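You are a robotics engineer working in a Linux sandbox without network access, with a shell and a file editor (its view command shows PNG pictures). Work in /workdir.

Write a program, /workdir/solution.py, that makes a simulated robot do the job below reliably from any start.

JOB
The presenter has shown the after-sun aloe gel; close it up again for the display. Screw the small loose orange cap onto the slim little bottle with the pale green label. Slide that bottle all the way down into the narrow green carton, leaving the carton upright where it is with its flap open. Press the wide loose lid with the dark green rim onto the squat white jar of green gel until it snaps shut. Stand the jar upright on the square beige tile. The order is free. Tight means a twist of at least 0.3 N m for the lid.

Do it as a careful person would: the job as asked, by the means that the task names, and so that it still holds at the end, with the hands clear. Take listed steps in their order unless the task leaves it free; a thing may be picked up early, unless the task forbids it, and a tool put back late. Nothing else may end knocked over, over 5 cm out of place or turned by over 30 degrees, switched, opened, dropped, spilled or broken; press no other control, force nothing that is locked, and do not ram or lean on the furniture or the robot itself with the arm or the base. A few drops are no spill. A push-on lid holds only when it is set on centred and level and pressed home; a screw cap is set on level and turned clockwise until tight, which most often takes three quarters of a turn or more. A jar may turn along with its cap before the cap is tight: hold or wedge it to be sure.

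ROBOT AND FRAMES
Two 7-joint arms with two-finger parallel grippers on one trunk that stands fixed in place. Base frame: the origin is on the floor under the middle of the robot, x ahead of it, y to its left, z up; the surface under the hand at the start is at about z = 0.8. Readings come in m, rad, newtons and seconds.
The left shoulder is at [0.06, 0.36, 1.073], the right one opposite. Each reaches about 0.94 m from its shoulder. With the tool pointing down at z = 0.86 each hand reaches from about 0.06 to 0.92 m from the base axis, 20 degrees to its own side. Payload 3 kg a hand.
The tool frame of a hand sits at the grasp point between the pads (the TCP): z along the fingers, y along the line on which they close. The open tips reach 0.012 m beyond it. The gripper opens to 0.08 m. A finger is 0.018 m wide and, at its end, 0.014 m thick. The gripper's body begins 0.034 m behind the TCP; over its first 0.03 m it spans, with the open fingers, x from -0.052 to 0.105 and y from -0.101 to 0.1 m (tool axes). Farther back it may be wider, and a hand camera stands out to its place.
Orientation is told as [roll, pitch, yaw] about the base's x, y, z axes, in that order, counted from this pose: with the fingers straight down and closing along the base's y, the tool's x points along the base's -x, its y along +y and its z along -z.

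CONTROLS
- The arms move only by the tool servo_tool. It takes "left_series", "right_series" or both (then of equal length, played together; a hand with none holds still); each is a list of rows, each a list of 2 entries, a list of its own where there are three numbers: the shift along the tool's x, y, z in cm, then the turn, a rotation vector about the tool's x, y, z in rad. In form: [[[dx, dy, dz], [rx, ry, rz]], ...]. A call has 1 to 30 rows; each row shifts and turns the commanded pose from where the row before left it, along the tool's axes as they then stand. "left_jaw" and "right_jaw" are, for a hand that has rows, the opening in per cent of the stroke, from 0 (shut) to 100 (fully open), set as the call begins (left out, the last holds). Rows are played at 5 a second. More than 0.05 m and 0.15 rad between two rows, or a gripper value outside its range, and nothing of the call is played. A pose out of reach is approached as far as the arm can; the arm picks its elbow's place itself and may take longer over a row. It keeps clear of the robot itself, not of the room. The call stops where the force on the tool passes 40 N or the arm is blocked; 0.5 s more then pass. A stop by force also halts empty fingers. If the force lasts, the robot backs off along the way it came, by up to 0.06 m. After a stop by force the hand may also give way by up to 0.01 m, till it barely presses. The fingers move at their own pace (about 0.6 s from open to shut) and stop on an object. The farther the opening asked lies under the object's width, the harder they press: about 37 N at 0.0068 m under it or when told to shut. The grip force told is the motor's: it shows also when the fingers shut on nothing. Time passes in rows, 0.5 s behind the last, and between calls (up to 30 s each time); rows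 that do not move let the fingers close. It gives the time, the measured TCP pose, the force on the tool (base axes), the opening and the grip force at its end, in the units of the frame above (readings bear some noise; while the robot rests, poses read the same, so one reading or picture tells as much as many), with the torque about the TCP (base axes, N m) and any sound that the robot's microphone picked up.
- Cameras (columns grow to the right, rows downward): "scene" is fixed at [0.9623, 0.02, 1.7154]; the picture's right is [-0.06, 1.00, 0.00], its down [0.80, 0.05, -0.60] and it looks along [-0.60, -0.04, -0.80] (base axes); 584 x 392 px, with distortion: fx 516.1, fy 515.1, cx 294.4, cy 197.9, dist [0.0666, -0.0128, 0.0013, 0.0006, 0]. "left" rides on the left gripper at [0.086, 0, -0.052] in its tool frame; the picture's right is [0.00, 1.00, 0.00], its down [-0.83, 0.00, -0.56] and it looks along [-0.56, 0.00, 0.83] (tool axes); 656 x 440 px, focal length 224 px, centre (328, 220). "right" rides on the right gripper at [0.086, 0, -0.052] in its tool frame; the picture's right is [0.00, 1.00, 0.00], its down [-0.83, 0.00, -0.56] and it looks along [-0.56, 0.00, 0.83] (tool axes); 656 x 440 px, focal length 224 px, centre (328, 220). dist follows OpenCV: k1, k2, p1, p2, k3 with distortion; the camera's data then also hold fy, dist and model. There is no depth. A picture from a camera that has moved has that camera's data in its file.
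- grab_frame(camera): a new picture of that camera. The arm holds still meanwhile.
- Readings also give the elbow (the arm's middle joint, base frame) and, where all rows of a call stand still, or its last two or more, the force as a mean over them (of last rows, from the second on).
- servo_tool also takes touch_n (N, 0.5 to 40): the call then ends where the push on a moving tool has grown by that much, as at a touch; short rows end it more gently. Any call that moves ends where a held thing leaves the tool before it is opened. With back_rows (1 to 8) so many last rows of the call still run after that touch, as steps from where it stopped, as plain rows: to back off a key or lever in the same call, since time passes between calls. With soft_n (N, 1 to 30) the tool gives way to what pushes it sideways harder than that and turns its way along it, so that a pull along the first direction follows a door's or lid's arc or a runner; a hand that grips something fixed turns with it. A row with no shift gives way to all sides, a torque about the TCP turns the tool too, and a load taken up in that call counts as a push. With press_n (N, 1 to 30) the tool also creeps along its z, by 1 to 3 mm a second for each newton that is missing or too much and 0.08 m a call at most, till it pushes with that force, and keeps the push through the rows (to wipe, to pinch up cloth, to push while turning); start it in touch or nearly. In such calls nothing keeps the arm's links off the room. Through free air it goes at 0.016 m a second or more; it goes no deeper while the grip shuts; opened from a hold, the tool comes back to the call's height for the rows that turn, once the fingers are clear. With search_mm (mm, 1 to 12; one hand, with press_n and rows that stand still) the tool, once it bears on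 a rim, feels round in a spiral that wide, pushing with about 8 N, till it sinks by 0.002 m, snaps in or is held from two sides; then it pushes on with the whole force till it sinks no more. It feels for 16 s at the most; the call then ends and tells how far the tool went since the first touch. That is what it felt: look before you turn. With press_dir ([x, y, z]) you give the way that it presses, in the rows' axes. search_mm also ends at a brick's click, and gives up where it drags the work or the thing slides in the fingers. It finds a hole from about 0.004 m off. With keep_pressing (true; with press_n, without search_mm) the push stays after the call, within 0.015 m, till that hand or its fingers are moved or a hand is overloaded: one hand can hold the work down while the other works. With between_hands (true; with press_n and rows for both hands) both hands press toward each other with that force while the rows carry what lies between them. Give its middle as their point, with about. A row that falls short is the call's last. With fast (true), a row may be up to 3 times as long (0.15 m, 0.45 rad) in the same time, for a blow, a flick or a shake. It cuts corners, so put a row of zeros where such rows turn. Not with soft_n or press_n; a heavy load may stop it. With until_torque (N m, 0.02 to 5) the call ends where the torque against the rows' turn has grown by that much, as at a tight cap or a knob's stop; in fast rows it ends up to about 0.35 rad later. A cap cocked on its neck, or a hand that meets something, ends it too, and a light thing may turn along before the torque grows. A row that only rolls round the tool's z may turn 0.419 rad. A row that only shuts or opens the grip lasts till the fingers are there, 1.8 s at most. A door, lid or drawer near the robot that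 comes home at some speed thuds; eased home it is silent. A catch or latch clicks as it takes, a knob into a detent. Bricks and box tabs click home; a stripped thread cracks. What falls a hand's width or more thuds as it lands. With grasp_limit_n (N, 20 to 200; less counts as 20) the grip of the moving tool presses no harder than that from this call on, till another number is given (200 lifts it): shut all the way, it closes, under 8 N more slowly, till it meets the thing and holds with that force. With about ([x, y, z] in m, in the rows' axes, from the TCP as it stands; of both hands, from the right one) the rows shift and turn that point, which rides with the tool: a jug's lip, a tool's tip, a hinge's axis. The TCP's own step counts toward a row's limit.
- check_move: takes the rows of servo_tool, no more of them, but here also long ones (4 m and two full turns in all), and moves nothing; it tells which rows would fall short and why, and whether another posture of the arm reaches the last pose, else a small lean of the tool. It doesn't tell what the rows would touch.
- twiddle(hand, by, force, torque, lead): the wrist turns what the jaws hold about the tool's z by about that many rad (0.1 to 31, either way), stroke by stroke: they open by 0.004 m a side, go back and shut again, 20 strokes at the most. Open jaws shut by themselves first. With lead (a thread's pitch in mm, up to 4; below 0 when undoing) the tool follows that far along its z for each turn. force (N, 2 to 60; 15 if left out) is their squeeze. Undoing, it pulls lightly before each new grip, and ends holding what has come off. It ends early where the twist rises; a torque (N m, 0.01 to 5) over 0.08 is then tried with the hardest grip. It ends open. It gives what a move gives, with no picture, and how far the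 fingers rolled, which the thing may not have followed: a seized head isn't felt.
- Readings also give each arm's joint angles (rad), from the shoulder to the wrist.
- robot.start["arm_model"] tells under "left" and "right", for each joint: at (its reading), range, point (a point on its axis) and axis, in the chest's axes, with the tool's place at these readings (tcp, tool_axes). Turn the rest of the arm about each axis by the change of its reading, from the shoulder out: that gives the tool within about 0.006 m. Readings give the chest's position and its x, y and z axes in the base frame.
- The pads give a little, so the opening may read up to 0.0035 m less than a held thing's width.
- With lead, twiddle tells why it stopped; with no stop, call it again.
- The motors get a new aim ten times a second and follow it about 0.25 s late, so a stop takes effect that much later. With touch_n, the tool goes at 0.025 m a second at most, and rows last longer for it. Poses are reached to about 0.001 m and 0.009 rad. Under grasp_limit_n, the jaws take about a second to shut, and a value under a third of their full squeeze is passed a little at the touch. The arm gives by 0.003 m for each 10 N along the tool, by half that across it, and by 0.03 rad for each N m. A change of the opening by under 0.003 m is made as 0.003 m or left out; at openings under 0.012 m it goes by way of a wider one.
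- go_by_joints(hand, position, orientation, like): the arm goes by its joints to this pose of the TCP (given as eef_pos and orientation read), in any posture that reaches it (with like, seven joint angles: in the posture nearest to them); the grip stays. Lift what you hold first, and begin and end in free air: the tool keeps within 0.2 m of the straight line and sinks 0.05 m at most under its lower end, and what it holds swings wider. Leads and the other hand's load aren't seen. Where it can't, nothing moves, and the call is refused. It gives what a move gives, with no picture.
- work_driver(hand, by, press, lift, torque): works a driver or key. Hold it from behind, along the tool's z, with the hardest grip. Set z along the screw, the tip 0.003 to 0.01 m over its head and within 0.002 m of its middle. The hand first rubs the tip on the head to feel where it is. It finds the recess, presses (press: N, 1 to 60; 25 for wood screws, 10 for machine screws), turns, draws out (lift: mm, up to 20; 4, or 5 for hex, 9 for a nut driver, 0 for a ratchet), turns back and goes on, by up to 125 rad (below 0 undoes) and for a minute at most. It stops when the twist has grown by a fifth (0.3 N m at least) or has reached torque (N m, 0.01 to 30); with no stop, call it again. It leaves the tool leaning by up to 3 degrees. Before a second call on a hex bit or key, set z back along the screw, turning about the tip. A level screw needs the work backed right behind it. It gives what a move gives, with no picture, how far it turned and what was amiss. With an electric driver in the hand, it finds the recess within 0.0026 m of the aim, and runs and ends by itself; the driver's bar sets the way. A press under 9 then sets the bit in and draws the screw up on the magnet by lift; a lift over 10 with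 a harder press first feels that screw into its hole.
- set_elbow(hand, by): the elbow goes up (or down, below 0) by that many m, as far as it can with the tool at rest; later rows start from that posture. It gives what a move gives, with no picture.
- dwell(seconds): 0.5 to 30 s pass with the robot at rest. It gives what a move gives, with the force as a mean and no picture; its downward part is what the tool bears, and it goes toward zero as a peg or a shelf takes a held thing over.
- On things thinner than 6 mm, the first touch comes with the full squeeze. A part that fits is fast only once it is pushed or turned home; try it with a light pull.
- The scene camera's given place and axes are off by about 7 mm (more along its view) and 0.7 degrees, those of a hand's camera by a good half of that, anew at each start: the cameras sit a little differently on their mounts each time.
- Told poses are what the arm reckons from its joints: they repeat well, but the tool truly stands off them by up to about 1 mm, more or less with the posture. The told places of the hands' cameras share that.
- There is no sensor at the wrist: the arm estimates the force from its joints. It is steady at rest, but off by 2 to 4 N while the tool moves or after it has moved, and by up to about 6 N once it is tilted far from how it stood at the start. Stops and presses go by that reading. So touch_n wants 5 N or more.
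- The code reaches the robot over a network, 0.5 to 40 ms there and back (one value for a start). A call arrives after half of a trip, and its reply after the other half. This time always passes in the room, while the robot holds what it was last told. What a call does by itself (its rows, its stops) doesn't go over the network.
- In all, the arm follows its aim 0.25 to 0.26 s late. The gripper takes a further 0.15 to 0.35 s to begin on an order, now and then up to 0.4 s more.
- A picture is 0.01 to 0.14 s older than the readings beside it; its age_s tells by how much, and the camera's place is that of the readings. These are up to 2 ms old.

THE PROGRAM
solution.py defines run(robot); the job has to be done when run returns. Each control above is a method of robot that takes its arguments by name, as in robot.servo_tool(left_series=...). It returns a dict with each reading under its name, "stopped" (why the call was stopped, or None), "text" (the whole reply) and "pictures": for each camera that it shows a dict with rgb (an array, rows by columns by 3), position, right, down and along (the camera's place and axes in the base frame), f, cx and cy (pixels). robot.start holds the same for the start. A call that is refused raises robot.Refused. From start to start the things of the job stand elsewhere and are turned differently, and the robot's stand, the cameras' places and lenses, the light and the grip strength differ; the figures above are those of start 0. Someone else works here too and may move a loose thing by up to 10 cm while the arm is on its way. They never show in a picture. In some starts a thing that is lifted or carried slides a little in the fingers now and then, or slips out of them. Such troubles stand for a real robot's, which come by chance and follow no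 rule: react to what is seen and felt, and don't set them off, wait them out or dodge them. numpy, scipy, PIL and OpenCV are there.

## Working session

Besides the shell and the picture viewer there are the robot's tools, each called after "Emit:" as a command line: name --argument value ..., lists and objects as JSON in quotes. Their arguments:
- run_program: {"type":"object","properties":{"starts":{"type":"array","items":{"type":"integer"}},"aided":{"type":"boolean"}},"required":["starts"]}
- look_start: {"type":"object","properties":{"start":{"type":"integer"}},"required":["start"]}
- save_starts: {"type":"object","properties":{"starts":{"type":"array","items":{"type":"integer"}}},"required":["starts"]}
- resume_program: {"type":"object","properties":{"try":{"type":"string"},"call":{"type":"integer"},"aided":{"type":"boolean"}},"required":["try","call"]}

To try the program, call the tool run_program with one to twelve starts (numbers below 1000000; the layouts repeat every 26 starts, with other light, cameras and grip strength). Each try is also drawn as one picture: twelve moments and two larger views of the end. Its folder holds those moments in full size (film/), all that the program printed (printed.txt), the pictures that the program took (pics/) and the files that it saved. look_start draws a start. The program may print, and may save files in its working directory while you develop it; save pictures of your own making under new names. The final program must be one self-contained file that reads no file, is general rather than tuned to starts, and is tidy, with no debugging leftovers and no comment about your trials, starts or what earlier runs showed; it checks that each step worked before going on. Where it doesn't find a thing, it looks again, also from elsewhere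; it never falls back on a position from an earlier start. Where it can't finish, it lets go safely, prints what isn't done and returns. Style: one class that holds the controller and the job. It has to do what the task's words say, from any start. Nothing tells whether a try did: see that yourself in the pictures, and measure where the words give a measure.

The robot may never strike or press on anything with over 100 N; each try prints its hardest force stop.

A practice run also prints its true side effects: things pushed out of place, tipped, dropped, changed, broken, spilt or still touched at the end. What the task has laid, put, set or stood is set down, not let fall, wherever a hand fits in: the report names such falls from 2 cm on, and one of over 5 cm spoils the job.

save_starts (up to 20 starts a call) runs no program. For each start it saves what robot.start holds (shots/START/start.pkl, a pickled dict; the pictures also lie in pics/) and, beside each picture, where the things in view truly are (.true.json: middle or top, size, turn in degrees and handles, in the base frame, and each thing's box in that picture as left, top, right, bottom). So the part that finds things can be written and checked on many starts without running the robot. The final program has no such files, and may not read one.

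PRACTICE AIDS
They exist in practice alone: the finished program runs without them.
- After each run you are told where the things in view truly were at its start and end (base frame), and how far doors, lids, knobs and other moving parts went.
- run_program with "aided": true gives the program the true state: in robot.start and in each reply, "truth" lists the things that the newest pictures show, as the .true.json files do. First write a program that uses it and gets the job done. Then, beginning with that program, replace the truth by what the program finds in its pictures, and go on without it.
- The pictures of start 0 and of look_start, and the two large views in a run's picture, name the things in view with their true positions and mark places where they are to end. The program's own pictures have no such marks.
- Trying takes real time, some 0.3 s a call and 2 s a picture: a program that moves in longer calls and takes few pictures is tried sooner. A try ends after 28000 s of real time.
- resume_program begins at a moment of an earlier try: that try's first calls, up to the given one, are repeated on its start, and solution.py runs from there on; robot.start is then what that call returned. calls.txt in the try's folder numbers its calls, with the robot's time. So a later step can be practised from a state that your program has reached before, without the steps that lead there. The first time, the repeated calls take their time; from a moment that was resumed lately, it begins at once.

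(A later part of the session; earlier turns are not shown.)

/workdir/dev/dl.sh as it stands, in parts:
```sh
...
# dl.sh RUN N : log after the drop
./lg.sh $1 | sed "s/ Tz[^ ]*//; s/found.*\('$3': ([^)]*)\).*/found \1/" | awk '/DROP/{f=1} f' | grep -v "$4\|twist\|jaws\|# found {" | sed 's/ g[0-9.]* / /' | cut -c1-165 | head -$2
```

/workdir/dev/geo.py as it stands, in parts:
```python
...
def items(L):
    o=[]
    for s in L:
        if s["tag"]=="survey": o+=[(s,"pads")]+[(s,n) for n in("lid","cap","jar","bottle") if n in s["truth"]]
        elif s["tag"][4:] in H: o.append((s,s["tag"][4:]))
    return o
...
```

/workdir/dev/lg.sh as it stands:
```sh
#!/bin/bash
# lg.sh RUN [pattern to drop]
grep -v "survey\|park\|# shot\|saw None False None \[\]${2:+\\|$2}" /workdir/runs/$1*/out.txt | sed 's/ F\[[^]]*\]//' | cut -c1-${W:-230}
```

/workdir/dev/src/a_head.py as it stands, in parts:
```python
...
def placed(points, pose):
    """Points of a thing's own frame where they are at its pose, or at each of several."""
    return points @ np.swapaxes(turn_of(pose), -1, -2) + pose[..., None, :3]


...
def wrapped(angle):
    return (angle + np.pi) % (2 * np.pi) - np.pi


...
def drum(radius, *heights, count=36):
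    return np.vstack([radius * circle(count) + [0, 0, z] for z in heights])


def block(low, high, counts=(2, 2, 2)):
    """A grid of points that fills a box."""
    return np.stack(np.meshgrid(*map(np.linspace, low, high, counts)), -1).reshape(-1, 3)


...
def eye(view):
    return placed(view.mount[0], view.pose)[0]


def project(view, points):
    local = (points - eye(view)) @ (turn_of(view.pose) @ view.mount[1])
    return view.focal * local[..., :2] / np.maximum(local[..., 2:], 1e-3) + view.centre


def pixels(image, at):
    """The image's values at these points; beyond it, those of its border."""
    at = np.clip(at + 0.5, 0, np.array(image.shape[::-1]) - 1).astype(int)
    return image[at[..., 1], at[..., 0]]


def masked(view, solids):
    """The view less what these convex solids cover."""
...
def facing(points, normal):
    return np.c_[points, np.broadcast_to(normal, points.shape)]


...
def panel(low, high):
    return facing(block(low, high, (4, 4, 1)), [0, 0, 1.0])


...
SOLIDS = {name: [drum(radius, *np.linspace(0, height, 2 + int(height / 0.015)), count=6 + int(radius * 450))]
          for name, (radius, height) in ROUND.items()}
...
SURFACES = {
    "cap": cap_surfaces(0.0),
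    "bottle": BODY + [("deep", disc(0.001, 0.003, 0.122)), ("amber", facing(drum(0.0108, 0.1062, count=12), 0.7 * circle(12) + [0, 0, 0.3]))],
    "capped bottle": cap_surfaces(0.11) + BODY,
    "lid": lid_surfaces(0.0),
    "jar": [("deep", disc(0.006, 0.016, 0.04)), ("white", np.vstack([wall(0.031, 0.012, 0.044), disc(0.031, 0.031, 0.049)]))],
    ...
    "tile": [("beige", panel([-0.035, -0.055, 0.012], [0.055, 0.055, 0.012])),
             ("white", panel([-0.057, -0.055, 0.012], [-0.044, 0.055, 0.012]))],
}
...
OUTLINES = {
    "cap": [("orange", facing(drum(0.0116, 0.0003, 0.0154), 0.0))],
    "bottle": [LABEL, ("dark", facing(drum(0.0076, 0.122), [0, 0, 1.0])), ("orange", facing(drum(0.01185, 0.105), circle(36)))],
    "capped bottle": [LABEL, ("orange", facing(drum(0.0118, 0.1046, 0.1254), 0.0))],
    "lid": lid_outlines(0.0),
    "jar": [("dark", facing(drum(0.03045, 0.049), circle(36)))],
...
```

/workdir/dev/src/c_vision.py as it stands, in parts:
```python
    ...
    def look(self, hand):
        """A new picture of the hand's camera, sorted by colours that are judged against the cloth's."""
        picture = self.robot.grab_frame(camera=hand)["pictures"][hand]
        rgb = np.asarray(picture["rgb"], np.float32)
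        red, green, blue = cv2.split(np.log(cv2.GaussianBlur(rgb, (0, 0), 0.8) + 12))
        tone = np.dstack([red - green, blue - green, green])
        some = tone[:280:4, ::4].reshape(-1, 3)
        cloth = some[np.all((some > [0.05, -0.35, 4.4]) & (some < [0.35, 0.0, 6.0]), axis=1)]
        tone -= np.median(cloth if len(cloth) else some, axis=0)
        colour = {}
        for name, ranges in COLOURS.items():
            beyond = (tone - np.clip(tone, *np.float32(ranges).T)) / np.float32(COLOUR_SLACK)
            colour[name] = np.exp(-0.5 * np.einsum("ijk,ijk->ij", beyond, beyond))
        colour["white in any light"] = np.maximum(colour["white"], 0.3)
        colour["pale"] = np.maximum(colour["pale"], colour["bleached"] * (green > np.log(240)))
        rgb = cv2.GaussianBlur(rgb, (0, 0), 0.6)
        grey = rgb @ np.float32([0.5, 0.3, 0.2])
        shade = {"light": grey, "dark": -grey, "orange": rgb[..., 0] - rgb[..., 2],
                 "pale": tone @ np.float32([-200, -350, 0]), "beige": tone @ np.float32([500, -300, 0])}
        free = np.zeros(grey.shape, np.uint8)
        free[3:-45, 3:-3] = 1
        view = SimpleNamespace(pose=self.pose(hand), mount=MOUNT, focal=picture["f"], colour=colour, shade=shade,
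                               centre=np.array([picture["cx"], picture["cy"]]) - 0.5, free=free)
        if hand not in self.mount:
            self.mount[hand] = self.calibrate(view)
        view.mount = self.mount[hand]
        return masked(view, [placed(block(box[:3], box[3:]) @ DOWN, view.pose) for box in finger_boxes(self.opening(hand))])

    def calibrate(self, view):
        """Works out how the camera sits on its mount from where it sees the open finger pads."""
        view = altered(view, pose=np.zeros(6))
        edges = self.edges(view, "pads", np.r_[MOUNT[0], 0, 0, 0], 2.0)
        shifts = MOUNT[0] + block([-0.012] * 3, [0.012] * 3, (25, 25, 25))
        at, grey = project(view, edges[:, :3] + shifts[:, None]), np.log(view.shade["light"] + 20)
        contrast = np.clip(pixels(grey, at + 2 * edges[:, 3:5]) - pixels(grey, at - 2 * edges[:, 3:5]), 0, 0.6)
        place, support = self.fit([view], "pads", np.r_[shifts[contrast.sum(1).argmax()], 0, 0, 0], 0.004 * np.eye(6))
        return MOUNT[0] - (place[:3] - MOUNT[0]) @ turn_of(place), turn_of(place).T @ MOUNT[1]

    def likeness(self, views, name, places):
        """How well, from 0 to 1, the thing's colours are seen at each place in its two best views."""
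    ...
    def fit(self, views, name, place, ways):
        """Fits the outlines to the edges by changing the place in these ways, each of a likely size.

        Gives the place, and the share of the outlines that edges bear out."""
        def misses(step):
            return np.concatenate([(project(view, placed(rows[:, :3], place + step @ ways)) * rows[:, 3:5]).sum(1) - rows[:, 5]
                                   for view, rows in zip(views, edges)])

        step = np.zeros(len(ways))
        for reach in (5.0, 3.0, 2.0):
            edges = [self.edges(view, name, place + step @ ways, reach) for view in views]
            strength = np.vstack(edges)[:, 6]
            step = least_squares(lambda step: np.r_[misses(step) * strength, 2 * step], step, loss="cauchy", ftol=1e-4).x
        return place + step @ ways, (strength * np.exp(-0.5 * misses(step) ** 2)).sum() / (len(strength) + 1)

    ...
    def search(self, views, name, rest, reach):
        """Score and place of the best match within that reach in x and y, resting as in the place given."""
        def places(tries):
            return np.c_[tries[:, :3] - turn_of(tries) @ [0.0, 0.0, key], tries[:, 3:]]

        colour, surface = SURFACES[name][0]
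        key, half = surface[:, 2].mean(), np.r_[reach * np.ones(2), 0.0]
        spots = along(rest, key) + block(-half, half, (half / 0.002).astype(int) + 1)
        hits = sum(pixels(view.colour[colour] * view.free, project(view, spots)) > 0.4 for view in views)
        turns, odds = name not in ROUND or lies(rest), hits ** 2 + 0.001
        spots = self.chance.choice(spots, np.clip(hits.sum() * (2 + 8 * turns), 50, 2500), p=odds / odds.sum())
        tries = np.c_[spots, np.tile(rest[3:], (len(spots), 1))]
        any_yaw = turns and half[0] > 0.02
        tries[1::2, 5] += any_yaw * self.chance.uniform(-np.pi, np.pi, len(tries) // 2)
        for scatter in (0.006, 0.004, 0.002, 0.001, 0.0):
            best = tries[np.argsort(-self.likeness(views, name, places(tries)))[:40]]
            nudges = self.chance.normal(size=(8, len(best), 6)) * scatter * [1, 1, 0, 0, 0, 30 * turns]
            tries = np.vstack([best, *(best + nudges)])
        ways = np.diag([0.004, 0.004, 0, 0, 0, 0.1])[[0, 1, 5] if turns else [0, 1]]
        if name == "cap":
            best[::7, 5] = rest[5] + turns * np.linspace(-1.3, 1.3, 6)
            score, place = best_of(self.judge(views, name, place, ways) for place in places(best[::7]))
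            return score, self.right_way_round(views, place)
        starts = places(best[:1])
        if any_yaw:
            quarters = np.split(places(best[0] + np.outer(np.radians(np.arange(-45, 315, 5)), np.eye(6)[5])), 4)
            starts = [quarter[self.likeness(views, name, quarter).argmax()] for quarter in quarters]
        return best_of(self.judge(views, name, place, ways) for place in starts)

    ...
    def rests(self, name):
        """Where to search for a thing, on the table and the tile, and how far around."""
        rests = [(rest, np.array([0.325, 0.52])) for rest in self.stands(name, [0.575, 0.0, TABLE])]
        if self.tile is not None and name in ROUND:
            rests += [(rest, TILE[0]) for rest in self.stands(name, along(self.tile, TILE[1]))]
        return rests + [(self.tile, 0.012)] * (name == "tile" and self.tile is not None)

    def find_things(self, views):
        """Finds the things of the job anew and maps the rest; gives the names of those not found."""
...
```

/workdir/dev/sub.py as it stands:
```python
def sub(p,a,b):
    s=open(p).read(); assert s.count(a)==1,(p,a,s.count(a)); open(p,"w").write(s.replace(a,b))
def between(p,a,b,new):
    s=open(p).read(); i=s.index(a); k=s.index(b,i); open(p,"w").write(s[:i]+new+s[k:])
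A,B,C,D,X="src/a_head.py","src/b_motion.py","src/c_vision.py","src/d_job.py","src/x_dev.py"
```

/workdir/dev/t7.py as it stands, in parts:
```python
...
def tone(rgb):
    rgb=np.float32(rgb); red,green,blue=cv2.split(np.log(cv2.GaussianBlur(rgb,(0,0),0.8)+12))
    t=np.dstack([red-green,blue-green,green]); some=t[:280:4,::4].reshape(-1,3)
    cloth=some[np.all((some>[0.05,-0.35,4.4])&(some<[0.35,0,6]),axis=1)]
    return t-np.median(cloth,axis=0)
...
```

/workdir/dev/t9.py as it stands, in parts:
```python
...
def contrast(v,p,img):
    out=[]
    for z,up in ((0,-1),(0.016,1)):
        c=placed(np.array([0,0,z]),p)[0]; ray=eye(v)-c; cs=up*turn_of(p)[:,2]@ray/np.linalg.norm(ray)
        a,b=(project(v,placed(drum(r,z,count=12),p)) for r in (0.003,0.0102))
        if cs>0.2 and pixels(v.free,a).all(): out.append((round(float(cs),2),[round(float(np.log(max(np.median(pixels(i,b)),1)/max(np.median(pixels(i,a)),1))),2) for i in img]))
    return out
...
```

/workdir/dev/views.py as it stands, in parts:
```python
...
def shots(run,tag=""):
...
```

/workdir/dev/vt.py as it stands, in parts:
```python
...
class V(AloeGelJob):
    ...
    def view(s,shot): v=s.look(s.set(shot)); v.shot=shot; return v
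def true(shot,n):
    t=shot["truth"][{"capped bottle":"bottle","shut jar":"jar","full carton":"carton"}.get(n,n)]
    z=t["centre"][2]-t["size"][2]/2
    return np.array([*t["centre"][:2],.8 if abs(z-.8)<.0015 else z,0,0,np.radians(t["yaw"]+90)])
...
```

View /workdir/runs/023_start2013/film.png

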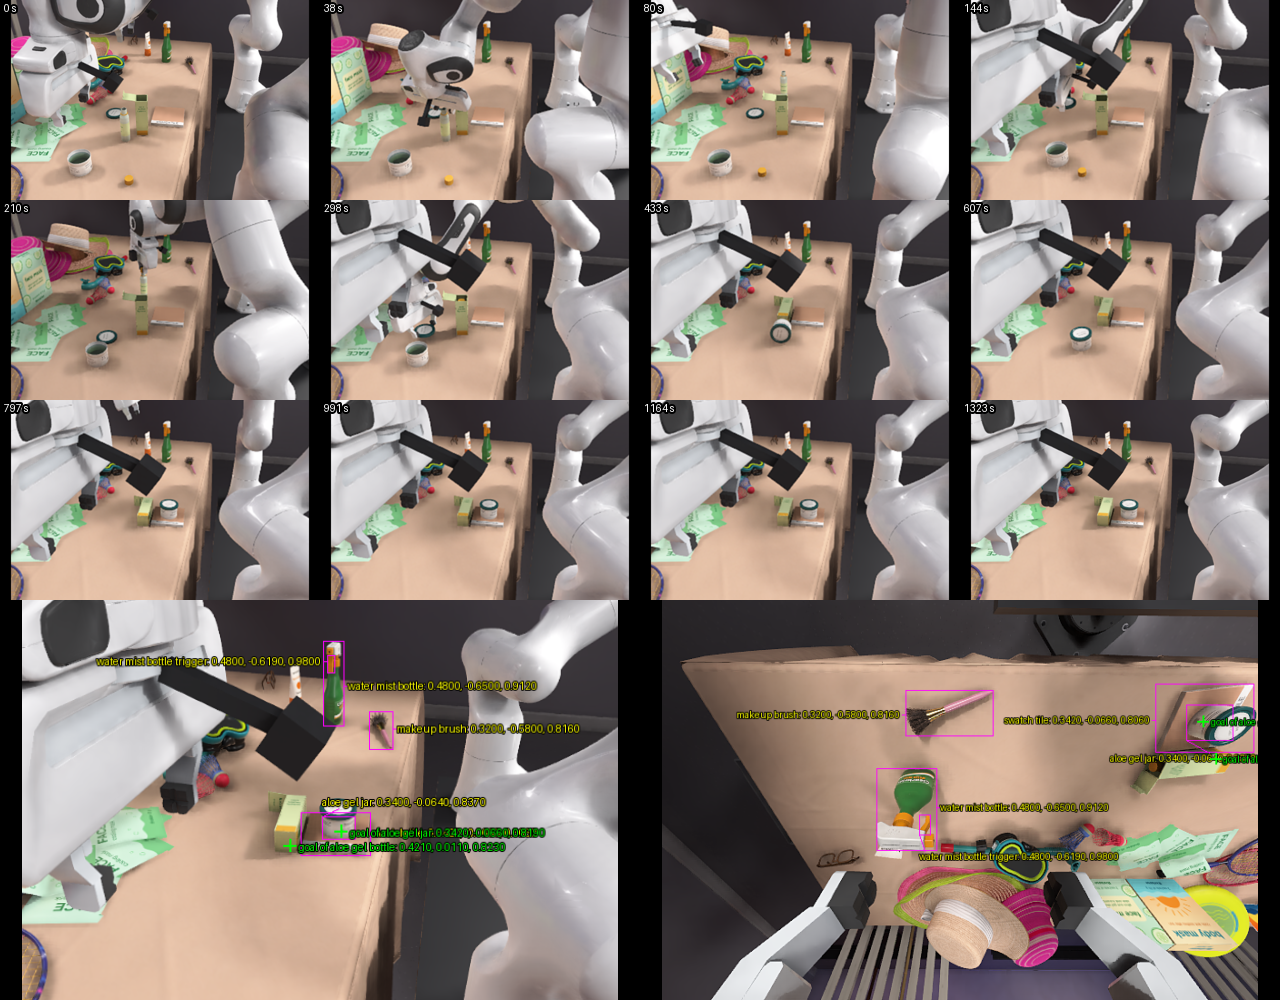

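```bash
cd /workdir/dev && for s in 2020 2016 2018; do echo == $s; W=250 ./lg.sh 023_start$s "twist\|jaws" | sed "s/ Tz[^ ]*//; s/ g[0-9.]* / /" | grep -B4 -A3 "SETBACK" | cut -c1-250 | head -$([ $s = 2020 ] && echo 10 || echo 34); done
```

```text
== 2020
110 t174 approach/travel r [0.5815,0.1328,0.9265][-0.002,0.002,0.667] o0.076    lid[0.594,0.099,0.832]y-79t56
  # DROP lid
111 t176 approach/travel r [0.5814,0.1327,0.9266][-0.002,0.002,0.667] o0.0799    
112 t177 approach/travel r [0.5814,0.1327,0.9266][-0.002,0.002,0.667] o0.0    
  # SETBACK RuntimeError: the lid slipped out of the right hand
  # found {'full carton': (0.91, [-1.9, 1.5, 0.0], 0.0), 'jar': (0.78, [-1.5, 1.0, -0.5], 0.0), 'tile': (0.84, [0.4, 3.9, 0.0], 0.0)} missing [('lid', 0.32)] 2114
  # found {'full carton': (0.91, [-2.0, 1.5, 0.0], 0.0), 'jar': (0.75, [-1.7, 0.4, -0.5], 0.0), 'tile': (0.8, [0.5, 3.5, 0.0], 0.0)} missing [('lid', 0.34)] 2101
  # found {'full carton': (0.91, [-1.9, 1.9, 0.0], 0.0), 'jar': (0.78, [-1.7, 0.5, -0.5], 0.0), 'tile': (0.79, [-0.0, 3.8, 0.0], 0.0)} missing [('lid', 0.34)] 2654
  # SETBACK RuntimeError: the lid is not to be seen
  # found {'full carton': (0.87, [-2.2, 1.5, 0.0], 0.0), 'jar': (0.76, [-1.9, 1.1, -0.5], 0.0), 'tile': (0.81, [0.4, 3.6, 0.0], 0.0)} missing [('lid', 0.32)] 2105
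== 2016
85 t136 approach/travel r [0.5041,0.03,0.9274][0.0,0.0,2.187] o0.0757    lid[0.509,0.021,0.852]y-42t12
  # DROP lid
86 t138 approach/travel r [0.5041,0.03,0.9274][0.0,0.0,2.187] o0.0798    
87 t139 approach/travel r [0.5041,0.03,0.9274][0.0,0.0,2.187] o0.0    
  # SETBACK RuntimeError: the lid slipped out of the right hand
  # found {'full carton': (0.91, [-0.2, -0.1, 0.0], 0.0), 'shut jar': (0.77, [4.1, -10.0, -0.5], 0.0), 'tile': (0.78, [1.4, -0.9, 0.0], 0.0)} missing [] 1310
104 t175 approach/travel r [0.5088,0.0236,0.9995][0.0,0.0,2.189] o0.08    
  # saw shut jar True (0.6, [4.5, -11.1, -0.5]) []
--
111 t184 take/pick r [0.5091,0.0222,0.8686][0.0,-0.002,2.19] o0.08    
112 t186 pick/touch r [0.509,0.0223,0.8496][0.0,-0.002,2.19] o0.08    
114 t188 take/pick r [0.5087,0.0221,0.8741][0.001,-0.002,2.19] o0.0705    lid[0.509,0.021,0.876]y-41t12
115 t189 take/pick r [0.5086,0.0222,0.9099][0.0,-0.002,2.19] o0.0705    lid[0.509,0.021,0.912]y-41t12
  # SETBACK RuntimeError: only the lid came along
117 t191 let_go r [0.5086,0.0222,0.9594][0.001,-0.002,2.19] o0.0705    lid[0.509,0.022,0.961]y-41t12
  # held lid 0.86 [ 0.0007 -0.0004 -0.0028 -0.0505 -0.2013  0.    ] [-0.1, 0.0, -0.5]
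119 t197 put/travel r [0.5206,-0.1204,0.835][0.0,0.199,-0.651] o0.0705    lid[0.52,-0.121,0.837]y156t3
--
157 t258 approach/travel r [0.3413,-0.1784,0.979][-0.007,-0.004,1.719] o0.076   thud jar[0.413,-0.086,0.825]y88t0 lid[0.413,-0.086,0.848]y175t0
  # DROP shut jar
158 t259 approach/travel r [0.3406,-0.1779,0.9789][-0.002,0.004,1.719] o0.08    
159 t261 approach/travel r [0.3406,-0.1779,0.9789][-0.002,0.004,1.719] o0.0    
  # SETBACK RuntimeError: the shut jar slipped out of the right hand
  # found {'full carton': (0.9, [0.1, -0.1, 0.0], 0.0), 'shut jar': (0.93, [-0.5, 0.5, -0.5], 0.0), 'tile': (0.78, [1.9, -0.5, 0.0], 0.0)} missing [] 1298
175 t289 approach/travel r [0.4125,-0.085,0.9991][-0.004,0.002,-0.826] o0.08    
  # saw shut jar True (0.92, [-0.6, 0.8, -0.5]) []
== 2018
81 t132 approach/travel r [0.4138,0.2311,0.9272][0.004,0.004,0.941] o0.0756   thud lid[0.484,0.149,0.805]y-75t0
  # DROP lid
82 t134 approach/travel r [0.4133,0.2312,0.9272][0.004,0.004,0.941] o0.0797    
83 t135 approach/travel r [0.4133,0.2313,0.9274][0.002,0.0,0.941] o0.0    
  # SETBACK RuntimeError: the lid slipped out of the right hand
  # found {'full carton': (0.79, [-2.5, 0.6, 0.0], 0.0), 'jar': (0.81, [0.1, 0.8, -0.5], 0.0), 'lid': (0.73, [-1.9, 1.3, 0.0], 0.0), 'tile': (0.7, [-0.3, 2.9, 0.0], 0.0)} missing [] 1578
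99 t168 approach/travel r [0.4829,0.1508,1.0002][0.0,0.0,-0.082] o0.0797    
  # saw lid True (0.98, [-1.6, 0.4, 0.0]) []
--
114 t184 stand_jar/shut_jar r [0.404,0.2417,0.8575][0.0,-0.009,0.267] o0.071    jar[0.405,0.241,0.824]y-55t0 lid[0.405,0.242,0.849]y-56t0
115 t185 stand_jar/shut_jar r [0.4041,0.2412,0.8566][-0.004,-0.009,0.267] o0.071   snap lid[0.405,0.242,0.848]y-56t0
116 t187 stand_jar/shut_jar r [0.4034,0.2414,0.8813][-0.002,-0.007,0.267] o0.071    jar[0.404,0.242,0.849]y-55t0 lid[0.404,0.242,0.873]y-56t0
117 t190 approach/travel r [0.4191,0.0944,0.9909][-0.014,-0.009,0.001] o0.071    bottle[0.394,0.044,0.863]y51t0 jar[0.419,0.094,0.959]y-70t2 lid[0.42,0.095,0.983]y-71t2 cap[0.394,0.044,0.919]y3t0 carton[0.396,0.044,0.868]y97t0
  # SETBACK RuntimeError: the right hand did not arrive: out of reach
118 t192 let_go r [0.4184,0.0936,1.0297][-0.005,-0.003,0.002] o0.071    bottle[0.394,0.043,0.863]y51t0 jar[0.418,0.093,0.998]y-70t2 lid[0.419,0.094,1.022]y-71t2 cap[0.394,0.043,0.919]y3t0 carton[0.396,0.043,0.868]y97t0
119 t192 let_go r [0.4181,0.0932,1.0364][-0.007,-0.004,0.002] o0.071    jar[0.418,0.093,1.005]y-70t2 lid[0.419,0.093,1.028]y-71t2
  # held shut jar 0.99 [-0.0014 -0.0002 -0.0572 -0.0029  0.0462  0.    ] [-0.0, -0.2, -1.3]
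```

View /workdir/runs/023_start2020/film.png

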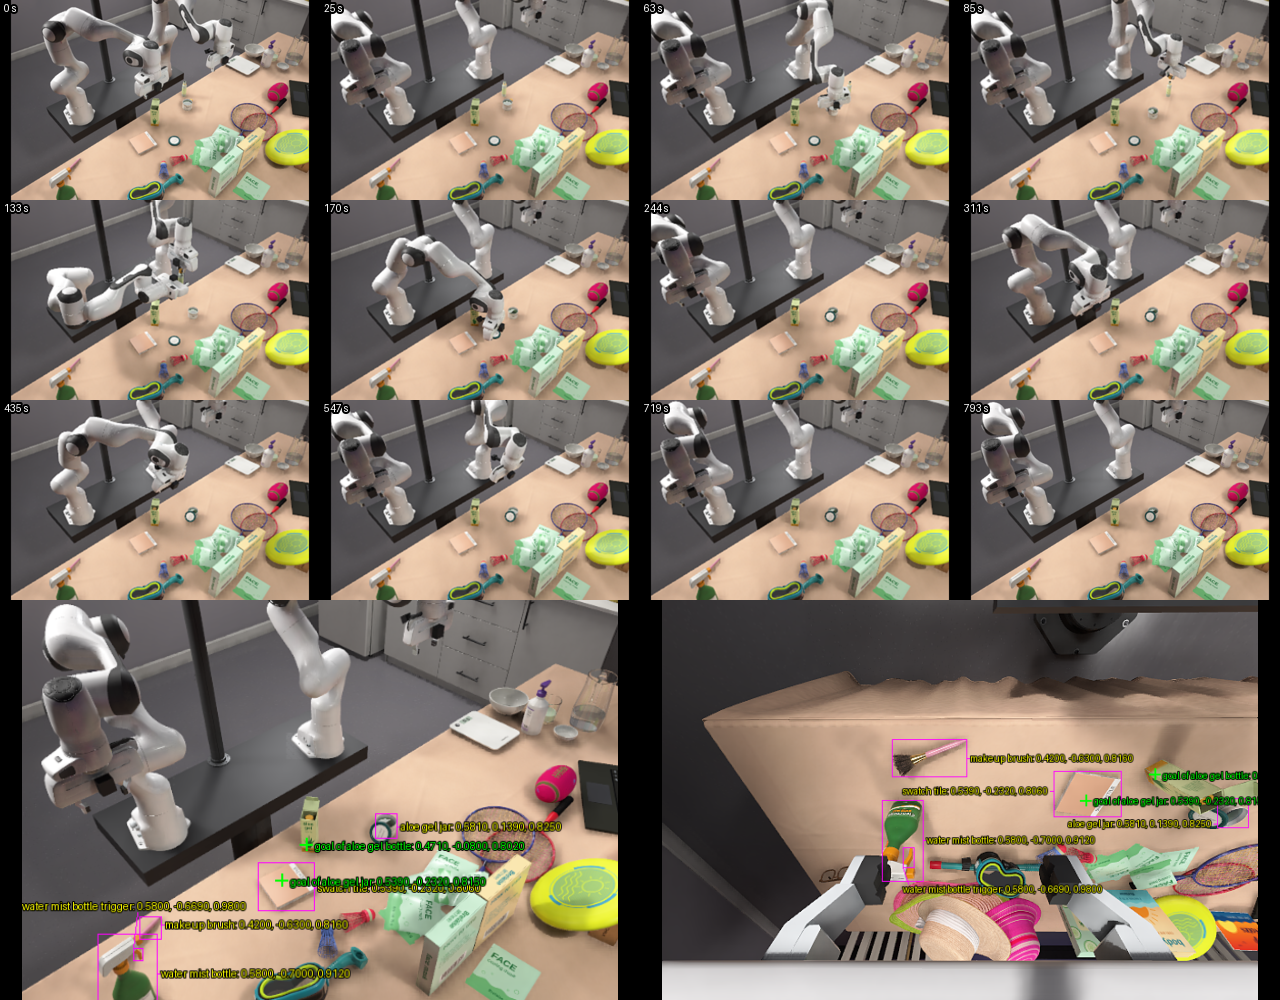

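```bash
cd /workdir/dev && for r in ../runs/0*; do if [ -f $r/out.txt ]; then awk -v r=${r##*/} '/DROP/{d=1} /SETBACK.*slipped/{ if(!d) print r, prev, $0; d=0} /^[0-9]/{prev=$1" "$2" "$3" "$4" "$5" "$NF}' $r/out.txt | cut -c1-220; fi; done; grep -l slipped ../runs/00*/printed.txt ../runs/01[0-2]*/printed.txt; ls ../runs | wc -l; python - <<'E'
import glob,re,collections,numpy as np
S=collections.defaultdict(list)
for r in sorted(glob.glob("/workdir/runs/0[12]*/out.txt")):
    for l in open(r):
        if l.startswith("  # found") and "missing []" in l:
            for n,s,p in re.findall(r"'([a-z ]+)': \(([\d.]+), \[[^]]*\], ([\d.]+)\)",l):
                if float(p)==0: S[n].append((float(s),r.split("/")[3][-13:]))
for n,v in S.items():
    v.sort(); d={}
    for s,r in v: d.setdefault(r[-4:],s)
    print(n,len(v),np.median([s for s,_ in v]),list(d.items())[:6])
E
```

```text
014_start2001 175 t436 bring/pick l [0.4511,0.3056,0.8367][-0.004,0.799,-0.892] one   # SETBACK RuntimeError: the cap slipped out of the left hand
017_start2008 149 t258 take/pick l [0.583,0.2978,0.9539][0.0,0.004,1.365] cap[0.581,0.298,0.918]y-129t0   # SETBACK RuntimeError: the capped bottle slipped out of the left hand
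018_start2013 84 t158 approach/travel r [0.5886,0.0743,0.9545][0.005,0.007,1.476] lid[0.575,0.032,0.805]y-74t0   # SETBACK RuntimeError: the lid slipped out of the right hand
018_start2015 27 t49 put/travel r [0.3432,0.018,0.924][0.0,-0.007,0.824] cap[0.341,0.055,0.808]y-74t0   # SETBACK RuntimeError: the cap slipped out of the right hand
023_start2013 42 t72 approach/travel l [0.4476,0.2234,0.9557][0.007,0.002,-0.18] cap[0.409,0.256,0.808]y-69t0   # SETBACK RuntimeError: the cap slipped out of the left hand
../runs/008_start1/printed.txt
../runs/008_start4/printed.txt
../runs/008_start8/printed.txt
../runs/010_start1057/printed.txt
../runs/012_start2001/printed.txt
79
tile 177 0.77 [('2013', 0.52), ('2012', 0.6), ('2006', 0.66), ('2003', 0.67), ('2017', 0.67), ('2014', 0.67)]
carton 133 0.91 [('2011', 0.51), ('2005', 0.67), ('2018', 0.73), ('2017', 0.76), ('2023', 0.78), ('2021', 0.79)]
bottle 94 0.85 [('2013', 0.52), ('2005', 0.71), ('2012', 0.71), ('2002', 0.72), ('2020', 0.73), ('2021', 0.75)]
jar 71 0.9 [('2005', 0.69), ('2017', 0.74), ('1058', 0.77), ('2011', 0.77), ('2012', 0.79), ('2002', 0.8)]
lid 71 0.86 [('2011', 0.53), ('2013', 0.69), ('2005', 0.72), ('2002', 0.73), ('2018', 0.73), ('2017', 0.75)]
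cap 65 0.92 [('2021', 0.78), ('2017', 0.8), ('2002', 0.81), ('2013', 0.83), ('1058', 0.84), ('2012', 0.84)]
full carton 44 0.9 [('2005', 0.71), ('2018', 0.76), ('2023', 0.79), ('2021', 0.8), ('2007', 0.81), ('2014', 0.81)]
shut jar 106 0.84 [('2013', 0.66), ('2017', 0.67), ('2005', 0.68), ('2014', 0.69), ('2006', 0.7), ('2018', 0.72)]
capped bottle 32 0.83 [('2003', 0.74), ('2006', 0.79), ('2005', 0.81), ('2008', 0.82), ('2014', 0.83), ('2004', 0.85)]
```

```bash
cd /workdir/dev && cat > t27.py <<'E'
from vt import *
for r in ["023_start2013","020_start2013","018_start2012","016_start2005","018_start2017","017_start2006","020_start2018"]:
    A=shots("/workdir/runs/"+r); j=V(); vs=[j.view(s) for s in A[:4]]
    print(r)
    for n in ("tile","bottle","lid"):
        W=np.diag([0.004, 0.004, 0, 0, 0, 0.1])[[0,1,5] if n=="tile" else [0,1]]
        if n not in A[3]["truth"]: continue
        p=true(A[3],n); q,sup=j.fit(vs,n,p,W); one=[j.fit([v],n,q,W) for v in vs]
        print("  ",n,"L %.2f sup %.2f"%(j.likeness(vs,n,q[None])[0],sup),[(round(float(j.likeness([v],n,o[0][None])[0]),2),round(float(o[1]),2),np.round(1e3*(o[0]-p)[:2]).astype(int).tolist()) for v,o in zip(vs,one)])
E
python t27.py
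```

```text
023_start2013
   tile L 1.00 sup 0.39 [(0.66, 0.5, [5, 7]), (0.99, 0.59, [1, 4]), (0.98, 0.46, [1, 1]), (1.02, 0.54, [0, 2])]
   bottle L 0.86 sup 0.53 [(0.97, 0.77, [1, 3]), (0.87, 0.7, [0, 2]), (0.17, 0.58, [3, 0]), (0.31, 0.45, [1, 0])]
   lid L 0.85 sup 0.65 [(0.88, 0.93, [2, 6]), (0.98, 0.96, [1, 4]), (0.83, 0.94, [2, -1]), (0.94, 0.94, [1, -1])]
020_start2013
   tile L 1.00 sup 0.39 [(0.67, 0.49, [6, 8]), (0.99, 0.6, [1, 4]), (0.96, 0.46, [1, 2]), (1.02, 0.53, [-1, 2])]
   bottle L 0.84 sup 0.51 [(0.95, 0.76, [2, 3]), (0.86, 0.69, [0, 2]), (0.18, 0.59, [3, 0]), (0.36, 0.46, [1, 0])]
   lid L 0.86 sup 0.67 [(0.85, 0.93, [2, 6]), (0.9, 0.97, [1, 4]), (0.86, 0.94, [2, -1]), (0.99, 0.95, [1, 0])]
018_start2012
   tile L 0.90 sup 0.43 [(0.13, 0.52, [0, 4]), (0.46, 0.48, [-2, 1]), (1.01, 0.63, [0, -2]), (0.83, 0.57, [-2, 0])]
   bottle L 0.94 sup 0.62 [(0.95, 0.85, [-1, 1]), (0.97, 0.83, [-1, 1]), (0.64, 0.87, [3, -3]), (1.01, 0.88, [2, -1])]
   lid L 0.93 sup 0.73 [(0.9, 0.97, [-1, 2]), (0.99, 0.98, [-1, 1]), (0.84, 0.97, [3, -2]), (0.97, 0.98, [2, -1])]
016_start2005
   tile L 1.02 sup 0.47 [(1.02, 0.74, [2, -1]), (1.02, 0.6, [2, 0]), (1.02, 0.51, [-2, 5]), (1.02, 0.53, [1, 3])]
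   bottle L 0.93 sup 0.56 [(1.0, 0.85, [0, -2]), (0.88, 0.79, [-1, -1]), (1.0, 0.8, [-6, 4]), (0.97, 0.81, [-3, 1])]
   lid L 0.95 sup 0.65 [(0.96, 0.98, [1, -2]), (0.98, 0.98, [0, -2]), (0.87, 0.97, [-3, 3]), (0.98, 0.98, [-2, 2])]
018_start2017
   tile L 0.98 sup 0.53 [(0.0, 0.0, [3, 0]), (1.02, 0.85, [0, -5]), (1.0, 0.59, [1, 0]), (1.02, 0.88, [3, 1])]
   bottle L 0.96 sup 0.72 [(0.95, 0.86, [0, -2]), (0.93, 0.89, [0, -1]), (0.72, 0.88, [1, 8]), (1.0, 0.89, [1, 1])]
   lid L 0.95 sup 0.63 [(1.0, 0.97, [0, -6]), (0.97, 0.98, [0, -2]), (0.97, 0.98, [1, 4]), (1.0, 0.98, [1, 1])]
017_start2006
   tile L 0.94 sup 0.68 [(0.0, 0.0, [3, 0]), (0.8, 0.79, [1, 1]), (1.02, 0.78, [4, 0]), (0.82, 0.76, [3, -1])]
   bottle L 0.96 sup 0.80 [(0.93, 0.79, [-1, 1]), (0.82, 0.82, [1, -1]), (0.95, 0.89, [1, 1]), (0.98, 0.88, [1, 0])]
   lid L 0.84 sup 0.85 [(0.82, 0.95, [-2, -1]), (0.5, 0.94, [-1, -1]), (0.93, 0.9, [1, 0]), (0.84, 0.91, [1, -1])]
020_start2018
   tile L 1.01 sup 0.46 [(0.86, 0.72, [3, 4]), (1.02, 0.64, [0, 2]), (1.02, 0.6, [-4, 5]), (1.02, 0.54, [-3, 2])]
   bottle L 0.94 sup 0.65 [(0.97, 0.85, [1, 0]), (1.0, 0.88, [0, 1]), (0.58, 0.9, [-4, 4]), (0.96, 0.87, [-3, 1])]
   lid L 0.95 sup 0.66 [(0.9, 0.98, [3, 1]), (0.99, 0.98, [1, 1]), (0.86, 0.97, [-4, 2]), (0.97, 0.97, [-3, 0])]
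```

```bash
cd /workdir/dev && cat > t28.py <<'E'
from vt import *
W=np.diag([0.004, 0.004, 0, 0, 0, 0.1])[[0,1,5]]; ims=[]
VAR=[OUTLINES["tile"],[("beige", facing(np.vstack([block([-0.04, -0.06, 0.012], [0.06, 0.06, 0.012], (2, 2, 1)),block([-0.04, -0.06, 0.0], [0.06, 0.06, 0.0], (2, 2, 1))]), 0.0))]]
for r in ["023_start2013","018_start2012","016_start2005","018_start2017","017_start2006","020_start2018"]:
    A=shots("/workdir/runs/"+r); j=V(); vs=[j.view(s) for s in A[:4]]; p=true(A[3],"tile"); o=[]
    for var in VAR:
        OUTLINES["tile"]=var; q,sup=j.fit(vs,"tile",p,W); o.append((round(sup,2),[round(j.fit([v],"tile",q,W)[1],2) for v in vs]))
    print(r,str(o).replace("np.float64",""))
    v=vs[3]; c=project(v,p[None,:3])[0].astype(int); sh=np.clip(v.shade["beige"]*1.5+100,0,255).astype(np.uint8)
    two=[cv2.resize(cv2.copyMakeBorder(np.ascontiguousarray(x),60,60,60,60,0)[c[1]:c[1]+120,c[0]:c[0]+120],None,fx=2,fy=2) for x in (A[3]["pic"]["rgb"][...,::-1],np.dstack([sh]*3))]
    ims.append(np.vstack(two))
cv2.imwrite("v/a.png",np.hstack(ims))
E
python t28.py
```

```text
023_start2013 [((0.39), [(0.5), (0.59), (0.46), (0.54)]), ((0.43), [(0.24), (0.6), (0.55), (0.51)])]
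018_start2012 [((0.43), [(0.52), (0.48), (0.63), (0.57)]), ((0.39), [(0.35), (0.35), (0.6), (0.56)])]
016_start2005 [((0.47), [(0.74), (0.6), (0.51), (0.53)]), ((0.36), [(0.54), (0.66), (0.63), (0.53)])]
018_start2017 [((0.53), [(0.0), (0.85), (0.59), (0.88)]), ((0.4), [(0.0), (0.54), (0.58), (0.6)])]
017_start2006 [((0.68), [(0.0), (0.79), (0.78), (0.76)]), ((0.49), [(0.03), (0.42), (0.74), (0.46)])]
020_start2018 [((0.46), [(0.72), (0.64), (0.6), (0.54)]), ((0.36), [(0.45), (0.6), (0.65), (0.52)])]
```

View /workdir/dev/v/a.png

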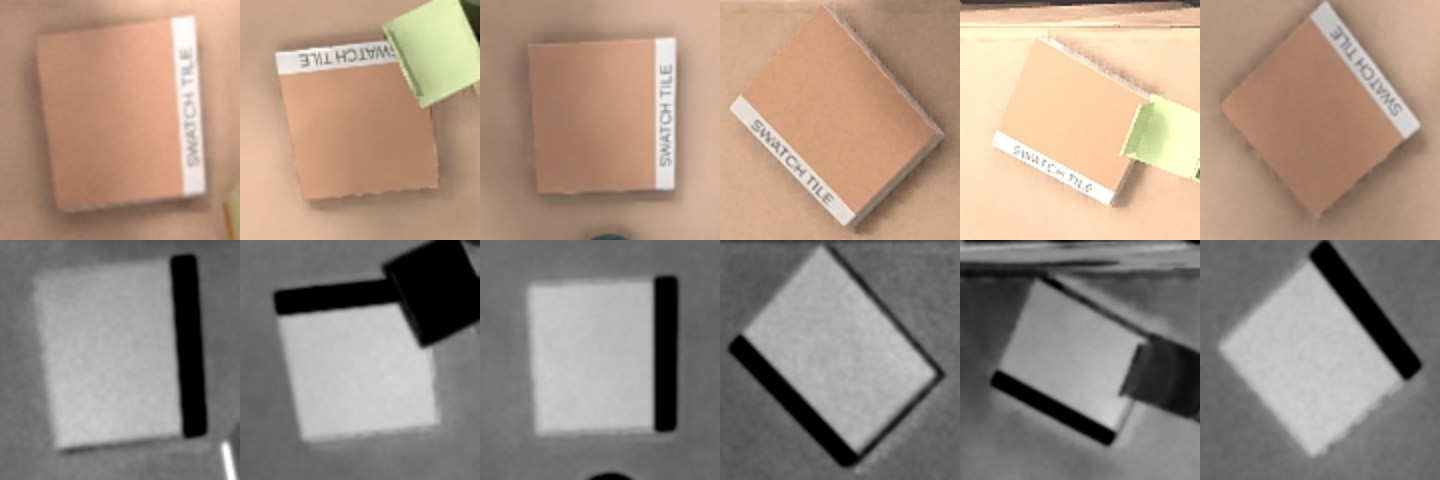

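```bash
cd /workdir/dev && python - <<'E'
from sub import *
sub(C,"np.float32([500, -300, 0])","np.float32([900, -540, 0])")
sub(C,"        return place + step @ ways, (strength * np.exp(-0.5 * misses(step) ** 2)).sum() / (len(strength) + 1)",
"        agreement = np.exp(-0.5 * misses(step) ** 2 / min(len(views), 2))\n        return place + step @ ways, strength @ agreement / (len(strength) + 1)")
sub(C,"        place, support = self.fit([view], \"pads\", np.r_[shifts[contrast.sum(1).argmax()], 0, 0, 0], 0.004 * np.eye(6))",
"        place = self.fit([view], \"pads\", np.r_[shifts[contrast.sum(1).argmax()], 0, 0, 0], 0.004 * np.eye(6))[0]")
E
cat > t29.py <<'E'
from vt import *
from multiprocessing import Pool
class W(V):
    sc={}
    def search(s,views,name,rest,reach):
        a,p=super().search(views,name,rest,reach); s.sc[name]=max(s.sc.get(name,0),round(float(a),2)); return a,p
N=["carton","bottle","jar","lid","cap","tile"]
def one(r):
    A=shots(r); j=W(); vs=[j.view(s) for s in A[:4]]; bad=[]; lo={}
    for seed in range(2):
        j.sc={}; j.tile=None; j.at={}; m=j.find_things(vs)
        for n in N:
            lo[n]=min(lo.get(n,1),j.sc[n])
            if n in m: bad.append(n+" missing")
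            elif n in A[3]["truth"]:
                d=j.at[n]-true(A[3],n)
                if np.linalg.norm(d[:3])>.006 or n=="carton" and abs(wrapped(d[5]))>.1: bad.append((n,np.round(d,3).tolist()))
    vm=[masked(v,[placed(s,p) for n,p in j.at.items() for s in SOLIDS[n]]) for v in vs]; j.upset=True; j.sc={}; j.tile=None
    for n in N+["shut jar","capped bottle"]:
        for rest in j.rests(n): j.search(vm,n,*rest)
    return r[-13:],[lo[n] for n in N],list(j.sc.values()),bad
if __name__=="__main__":
    R={}
    for r in sorted(glob.glob("/workdir/runs/01[016-8]*")+glob.glob("/workdir/runs/02[03]*")): R[r[-4:]]=r
    out=Pool(2).map(one,list(R.values()))
    for o in out:
        if o[3] or min(o[1])<.7 or max(o[2])>.45: print(*o)
    print(len(out),np.min([o[1] for o in out],0),np.max([o[2] for o in out],0))
E
python -c "import vt"; time python t29.py
```

```text
010_start1055 [0.86, 0.83, 0.85, 0.84, 0.87, 0.51] [0.13, 0.27, 0.06, 0.15, 0.08, 0.29, 0.32, 0.15] [('tile', [-0.027, -0.022, 0.0, 0.0, 0.0, -0.001])]
016_start2004 [0.89, 0.91, 0.94, 0.93, 0.96, 0.95] [0.13, 0.33, 0.08, 0.17, 0.1, 0.47, 0.27, 0.07] []
017_start2006 [0.91, 0.9, 0.93, 0.81, 0.99, 0.41] [0.12, 0.28, 0.05, 0.01, 0.04, 0.43, 0.14, 0.15] ['tile missing', 'tile missing']
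023_start2013 [0.85, 0.73, 0.93, 0.75, 0.92, 0.62] [0.12, 0.22, 0.24, 0.13, 0.09, 0.26, 0.15, 0.56] [('tile', [-0.029, 0.0, 0.0, 0.0, 0.0, -0.003])]
020_start2014 [0.87, 0.86, 0.96, 0.86, 0.94, 0.86] [0.13, 0.35, 0.22, 0.13, 0.1, 0.2, 0.24, 0.46] []
020_start2015 [0.96, 0.89, 0.97, 0.93, 0.97, 0.95] [0.1, 0.31, 0.18, 0.18, 0.12, 0.24, 0.25, 0.49] []
023_start2016 [0.94, 0.82, 0.91, 0.93, 0.94, 0.89] [0.18, 0.34, 0.21, 0.11, 0.1, 0.17, 0.31, 0.52] []
34 [0.77 0.73 0.77 0.75 0.84 0.41] [0.29 0.4  0.28 0.24 0.12 0.47 0.35 0.56]
real	2m58.353s
user	5m16.541s
sys	0m4.696s
```

```bash
cd /workdir/dev && python - <<'E'
from sub import *
sub(C,"for scatter in (0.006, 0.004, 0.002, 0.001, 0.0):","for scatter in (0.012, 0.012, 0.009) * int(any_yaw) + (0.006, 0.004, 0.002, 0.001, 0.0):")
E
cat > t30.py <<'E'
from vt import *
for r in ["010_start1055","017_start2006","023_start2013","018_start2012"]:
    A=shots("/workdir/runs/"+r); j=V(); vs=[j.view(s) for s in A[:4]]; p=true(A[3],"tile")
    vm=[masked(v,[placed(s,true(A[3],n)) for n in ("carton","bottle","jar") for s in SOLIDS[n]]) for v in vs]; o=[]; t=time.time()
    for k in range(12):
        s,q=j.search(vm,"tile",*j.rests("tile")[0]); o.append((round(float(s),2),int(1e3*np.linalg.norm((q-p)[:2]))))
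    print(r,o,round((time.time()-t)/12,2))
    for v in vm:
        at=project(v,placed(SURFACES["tile"][0][1][:,:3],p)); rgb=A[vm.index(v) if 0 else [id(x) for x in vm].index(id(v))]["pic"]["rgb"]
        print("    ",np.round(pixels(v.colour["beige"],at).mean(),2),np.round(pixels(v.free,at).mean(),2),[int(np.median(pixels(rgb[...,c],at))) for c in range(3)],"beige share of picture",np.round((v.colour["beige"]>.4).mean(),3))
E
python t30.py
```

```text
010_start1055 [(0.9, 2), (0.9, 2), (0.9, 2), (0.9, 2), (0.9, 2), (0.9, 2), (0.9, 2), (0.9, 2), (0.91, 2), (0.91, 2), (0.9, 2), (0.9, 2)] 0.22
     0.02 0.0 [190, 165, 140] beige share of picture 0.028
     0.88 1.0 [236, 182, 148] beige share of picture 0.049
     0.98 1.0 [234, 179, 147] beige share of picture 0.052
     1.0 1.0 [217, 166, 135] beige share of picture 0.061
017_start2006 [(0.39, 496), (0.43, 517), (0.92, 2), (0.43, 517), (0.43, 517), (0.42, 516), (0.43, 517), (0.42, 516), (0.4, 497), (0.41, 498), (0.4, 496), (0.43, 518)] 0.28
     0.03 0.0 [207, 200, 151] beige share of picture 0.056
     0.63 0.5 [253, 196, 155] beige share of picture 0.298
     1.0 1.0 [225, 173, 138] beige share of picture 0.026
     0.67 0.81 [254, 212, 169] beige share of picture 0.21
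023_start2013 [(0.62, 28), (0.62, 29), (0.62, 29), (0.62, 29), (0.62, 29), (0.8, 3), (0.65, 32), (0.64, 29), (0.62, 28), (0.64, 31), (0.64, 29), (0.8, 3)] 0.21
     0.38 0.62 [151, 127, 96] beige share of picture 0.047
     0.88 1.0 [165, 125, 100] beige share of picture 0.067
     0.92 1.0 [180, 134, 110] beige share of picture 0.056
     0.99 1.0 [192, 142, 115] beige share of picture 0.071
018_start2012 [(0.89, 1), (0.89, 1), (0.89, 1), (0.89, 1), (0.89, 1), (0.89, 1), (0.89, 1), (0.89, 1), (0.89, 1), (0.89, 1), (0.89, 1), (0.89, 1)] 0.28
     0.76 0.81 [187, 158, 123] beige share of picture 0.043
     0.81 0.81 [209, 163, 127] beige share of picture 0.055
     0.98 1.0 [171, 129, 101] beige share of picture 0.051
     0.88 0.88 [184, 147, 115] beige share of picture 0.066
```

```bash
cd /workdir/dev && python - <<'E'
from sub import *
sub(A,'''             ("white", panel([-0.057, -0.055, 0.012], [-0.044, 0.055, 0.012]))],''',
'''             ("white", panel([-0.057, -0.055, 0.012], [-0.044, 0.055, 0.012])),
             ("cloth", facing(np.clip(drum(0.1, 0.0, count=24), -0.072, 0.072), [0, 0, 1.0]))],''')
sub(C,'''        some = tone[:280:4, ::4].reshape(-1, 3)
''','''        glare = (red > np.log(260)) & (red > green + 0.05)
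        some = tone[:280:4, ::4][~glare[:280:4, ::4]]
''')
sub(C,'''        colour = {}
''','''        # Where the red has run into its limit, the blue still tells beige from cloth.
        tone[glare, 0] = np.maximum(tone[glare, 0], np.minimum(-1.4 * tone[glare, 1], 0.1))
        colour = {}
''')
E
python t30.py; python - <<'E'
import sys; sys.path.insert(0,"/workdir/dev")
from vt import *
for r in ["017_start2006","023_start2013","020_start2019","023_start2011"]:
    A=shots("/workdir/runs/"+r); print(r,[(s["cam"][0],int(s["pic"]["rgb"].mean()),int(np.percentile(s["pic"]["rgb"][...,1],70))) for s in A[:12]])
E
```

```text
010_start1055 [(0.89, 2), (0.9, 2), (0.9, 2), (0.89, 2), (0.89, 2), (0.89, 2), (0.89, 2), (0.89, 2), (0.9, 2), (0.9, 2), (0.89, 2), (0.89, 2)] 0.36
     0.02 0.0 [190, 165, 140] beige share of picture 0.027
     0.88 1.0 [236, 182, 148] beige share of picture 0.049
     0.98 1.0 [234, 179, 147] beige share of picture 0.052
     1.0 1.0 [217, 166, 135] beige share of picture 0.061
017_start2006 [(0.97, 2), (0.97, 2), (0.97, 2), (0.97, 2), (0.97, 2), (0.97, 2), (0.97, 2), (0.97, 2), (0.97, 2), (0.97, 2), (0.97, 2), (0.97, 2)] 0.34
     0.02 0.0 [207, 200, 151] beige share of picture 0.053
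     0.03 0.5 [253, 196, 155] beige share of picture 0.326
     1.0 1.0 [225, 173, 138] beige share of picture 0.026
     0.8 0.81 [254, 212, 169] beige share of picture 0.019
023_start2013 [(0.81, 3), (0.81, 3), (0.81, 3), (0.81, 3), (0.81, 3), (0.81, 3), (0.81, 3), (0.81, 3), (0.81, 3), (0.81, 3), (0.81, 3), (0.81, 3)] 0.28
     0.38 0.62 [151, 127, 96] beige share of picture 0.047
     0.88 1.0 [165, 125, 100] beige share of picture 0.067
     0.92 1.0 [180, 134, 110] beige share of picture 0.056
     0.99 1.0 [192, 142, 115] beige share of picture 0.071
018_start2012 [(0.9, 1), (0.9, 1), (0.9, 1), (0.9, 1), (0.9, 1), (0.9, 1), (0.9, 1), (0.9, 1), (0.9, 1), (0.9, 1), (0.9, 1), (0.9, 1)] 0.29
     0.76 0.81 [187, 158, 123] beige share of picture 0.043
     0.81 0.81 [209, 163, 127] beige share of picture 0.051
     0.98 1.0 [171, 129, 101] beige share of picture 0.051
     0.88 0.88 [184, 147, 115] beige share of picture 0.058
017_start2006 [('l', 140, 185), ('l', 145, 197), ('r', 134, 175), ('r', 160, 217), ('l', 162, 205), ('r', 171, 207), ('l', 175, 227), ('l', 172, 191), ('l', 165, 191), ('l', 140, 176), ('l', 142, 185), ('l', 150, 199)]
023_start2013 [('l', 139, 162), ('l', 133, 158), ('r', 133, 152), ('r', 153, 175), ('l', 99, 132), ('l', 116, 149), ('l', 112, 146), ('l', 146, 176), ('l', 147, 160), ('l', 159, 178), ('l', 143, 167), ('l', 155, 183)]
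020_start2019 [('l', 164, 201), ('l', 166, 207), ('r', 156, 192), ('r', 168, 208), ('l', 172, 203), ('l', 187, 208), ('l', 178, 199), ('l', 163, 199), ('l', 179, 207), ('l', 177, 204), ('l', 168, 206), ('l', 160, 203)]
023_start2011 [('l', 163, 194), ('l', 151, 183), ('r', 145, 170), ('r', 145, 171), ('l', 146, 166), ('l', 143, 160), ('l', 153, 173), ('l', 129, 181), ('l', 141, 167), ('l', 138, 169), ('l', 158, 182), ('l', 169, 184)]
```

```bash
cd /workdir/dev && cat > t31.py <<'E'
from vt import *
A=shots("/workdir/runs/017_start2006"); j=V(); vs=[j.view(s) for s in A[:4]]; ims=[]
for k in (1,3):
    v=vs[k]; rgb=A[k]["pic"]["rgb"]; m=np.dstack([v.colour["white"],v.colour["cloth"],v.colour["beige"]])
    ims.append(np.hstack([rgb[...,::-1],(m*255).astype(np.uint8)]))
    print([rgb[y,x].tolist() for y,x in ((100,100),(150,200),(100,330),(180,400),(60,500),(200,600))])
cv2.imwrite("v/a.png",np.vstack(ims))
E
python t31.py
```

```text
[[61, 55, 55], [65, 57, 55], [42, 36, 33], [182, 170, 118], [110, 102, 101], [255, 217, 180]]
[[70, 66, 67], [69, 62, 62], [41, 34, 29], [254, 215, 181], [125, 119, 119], [255, 245, 208]]
```

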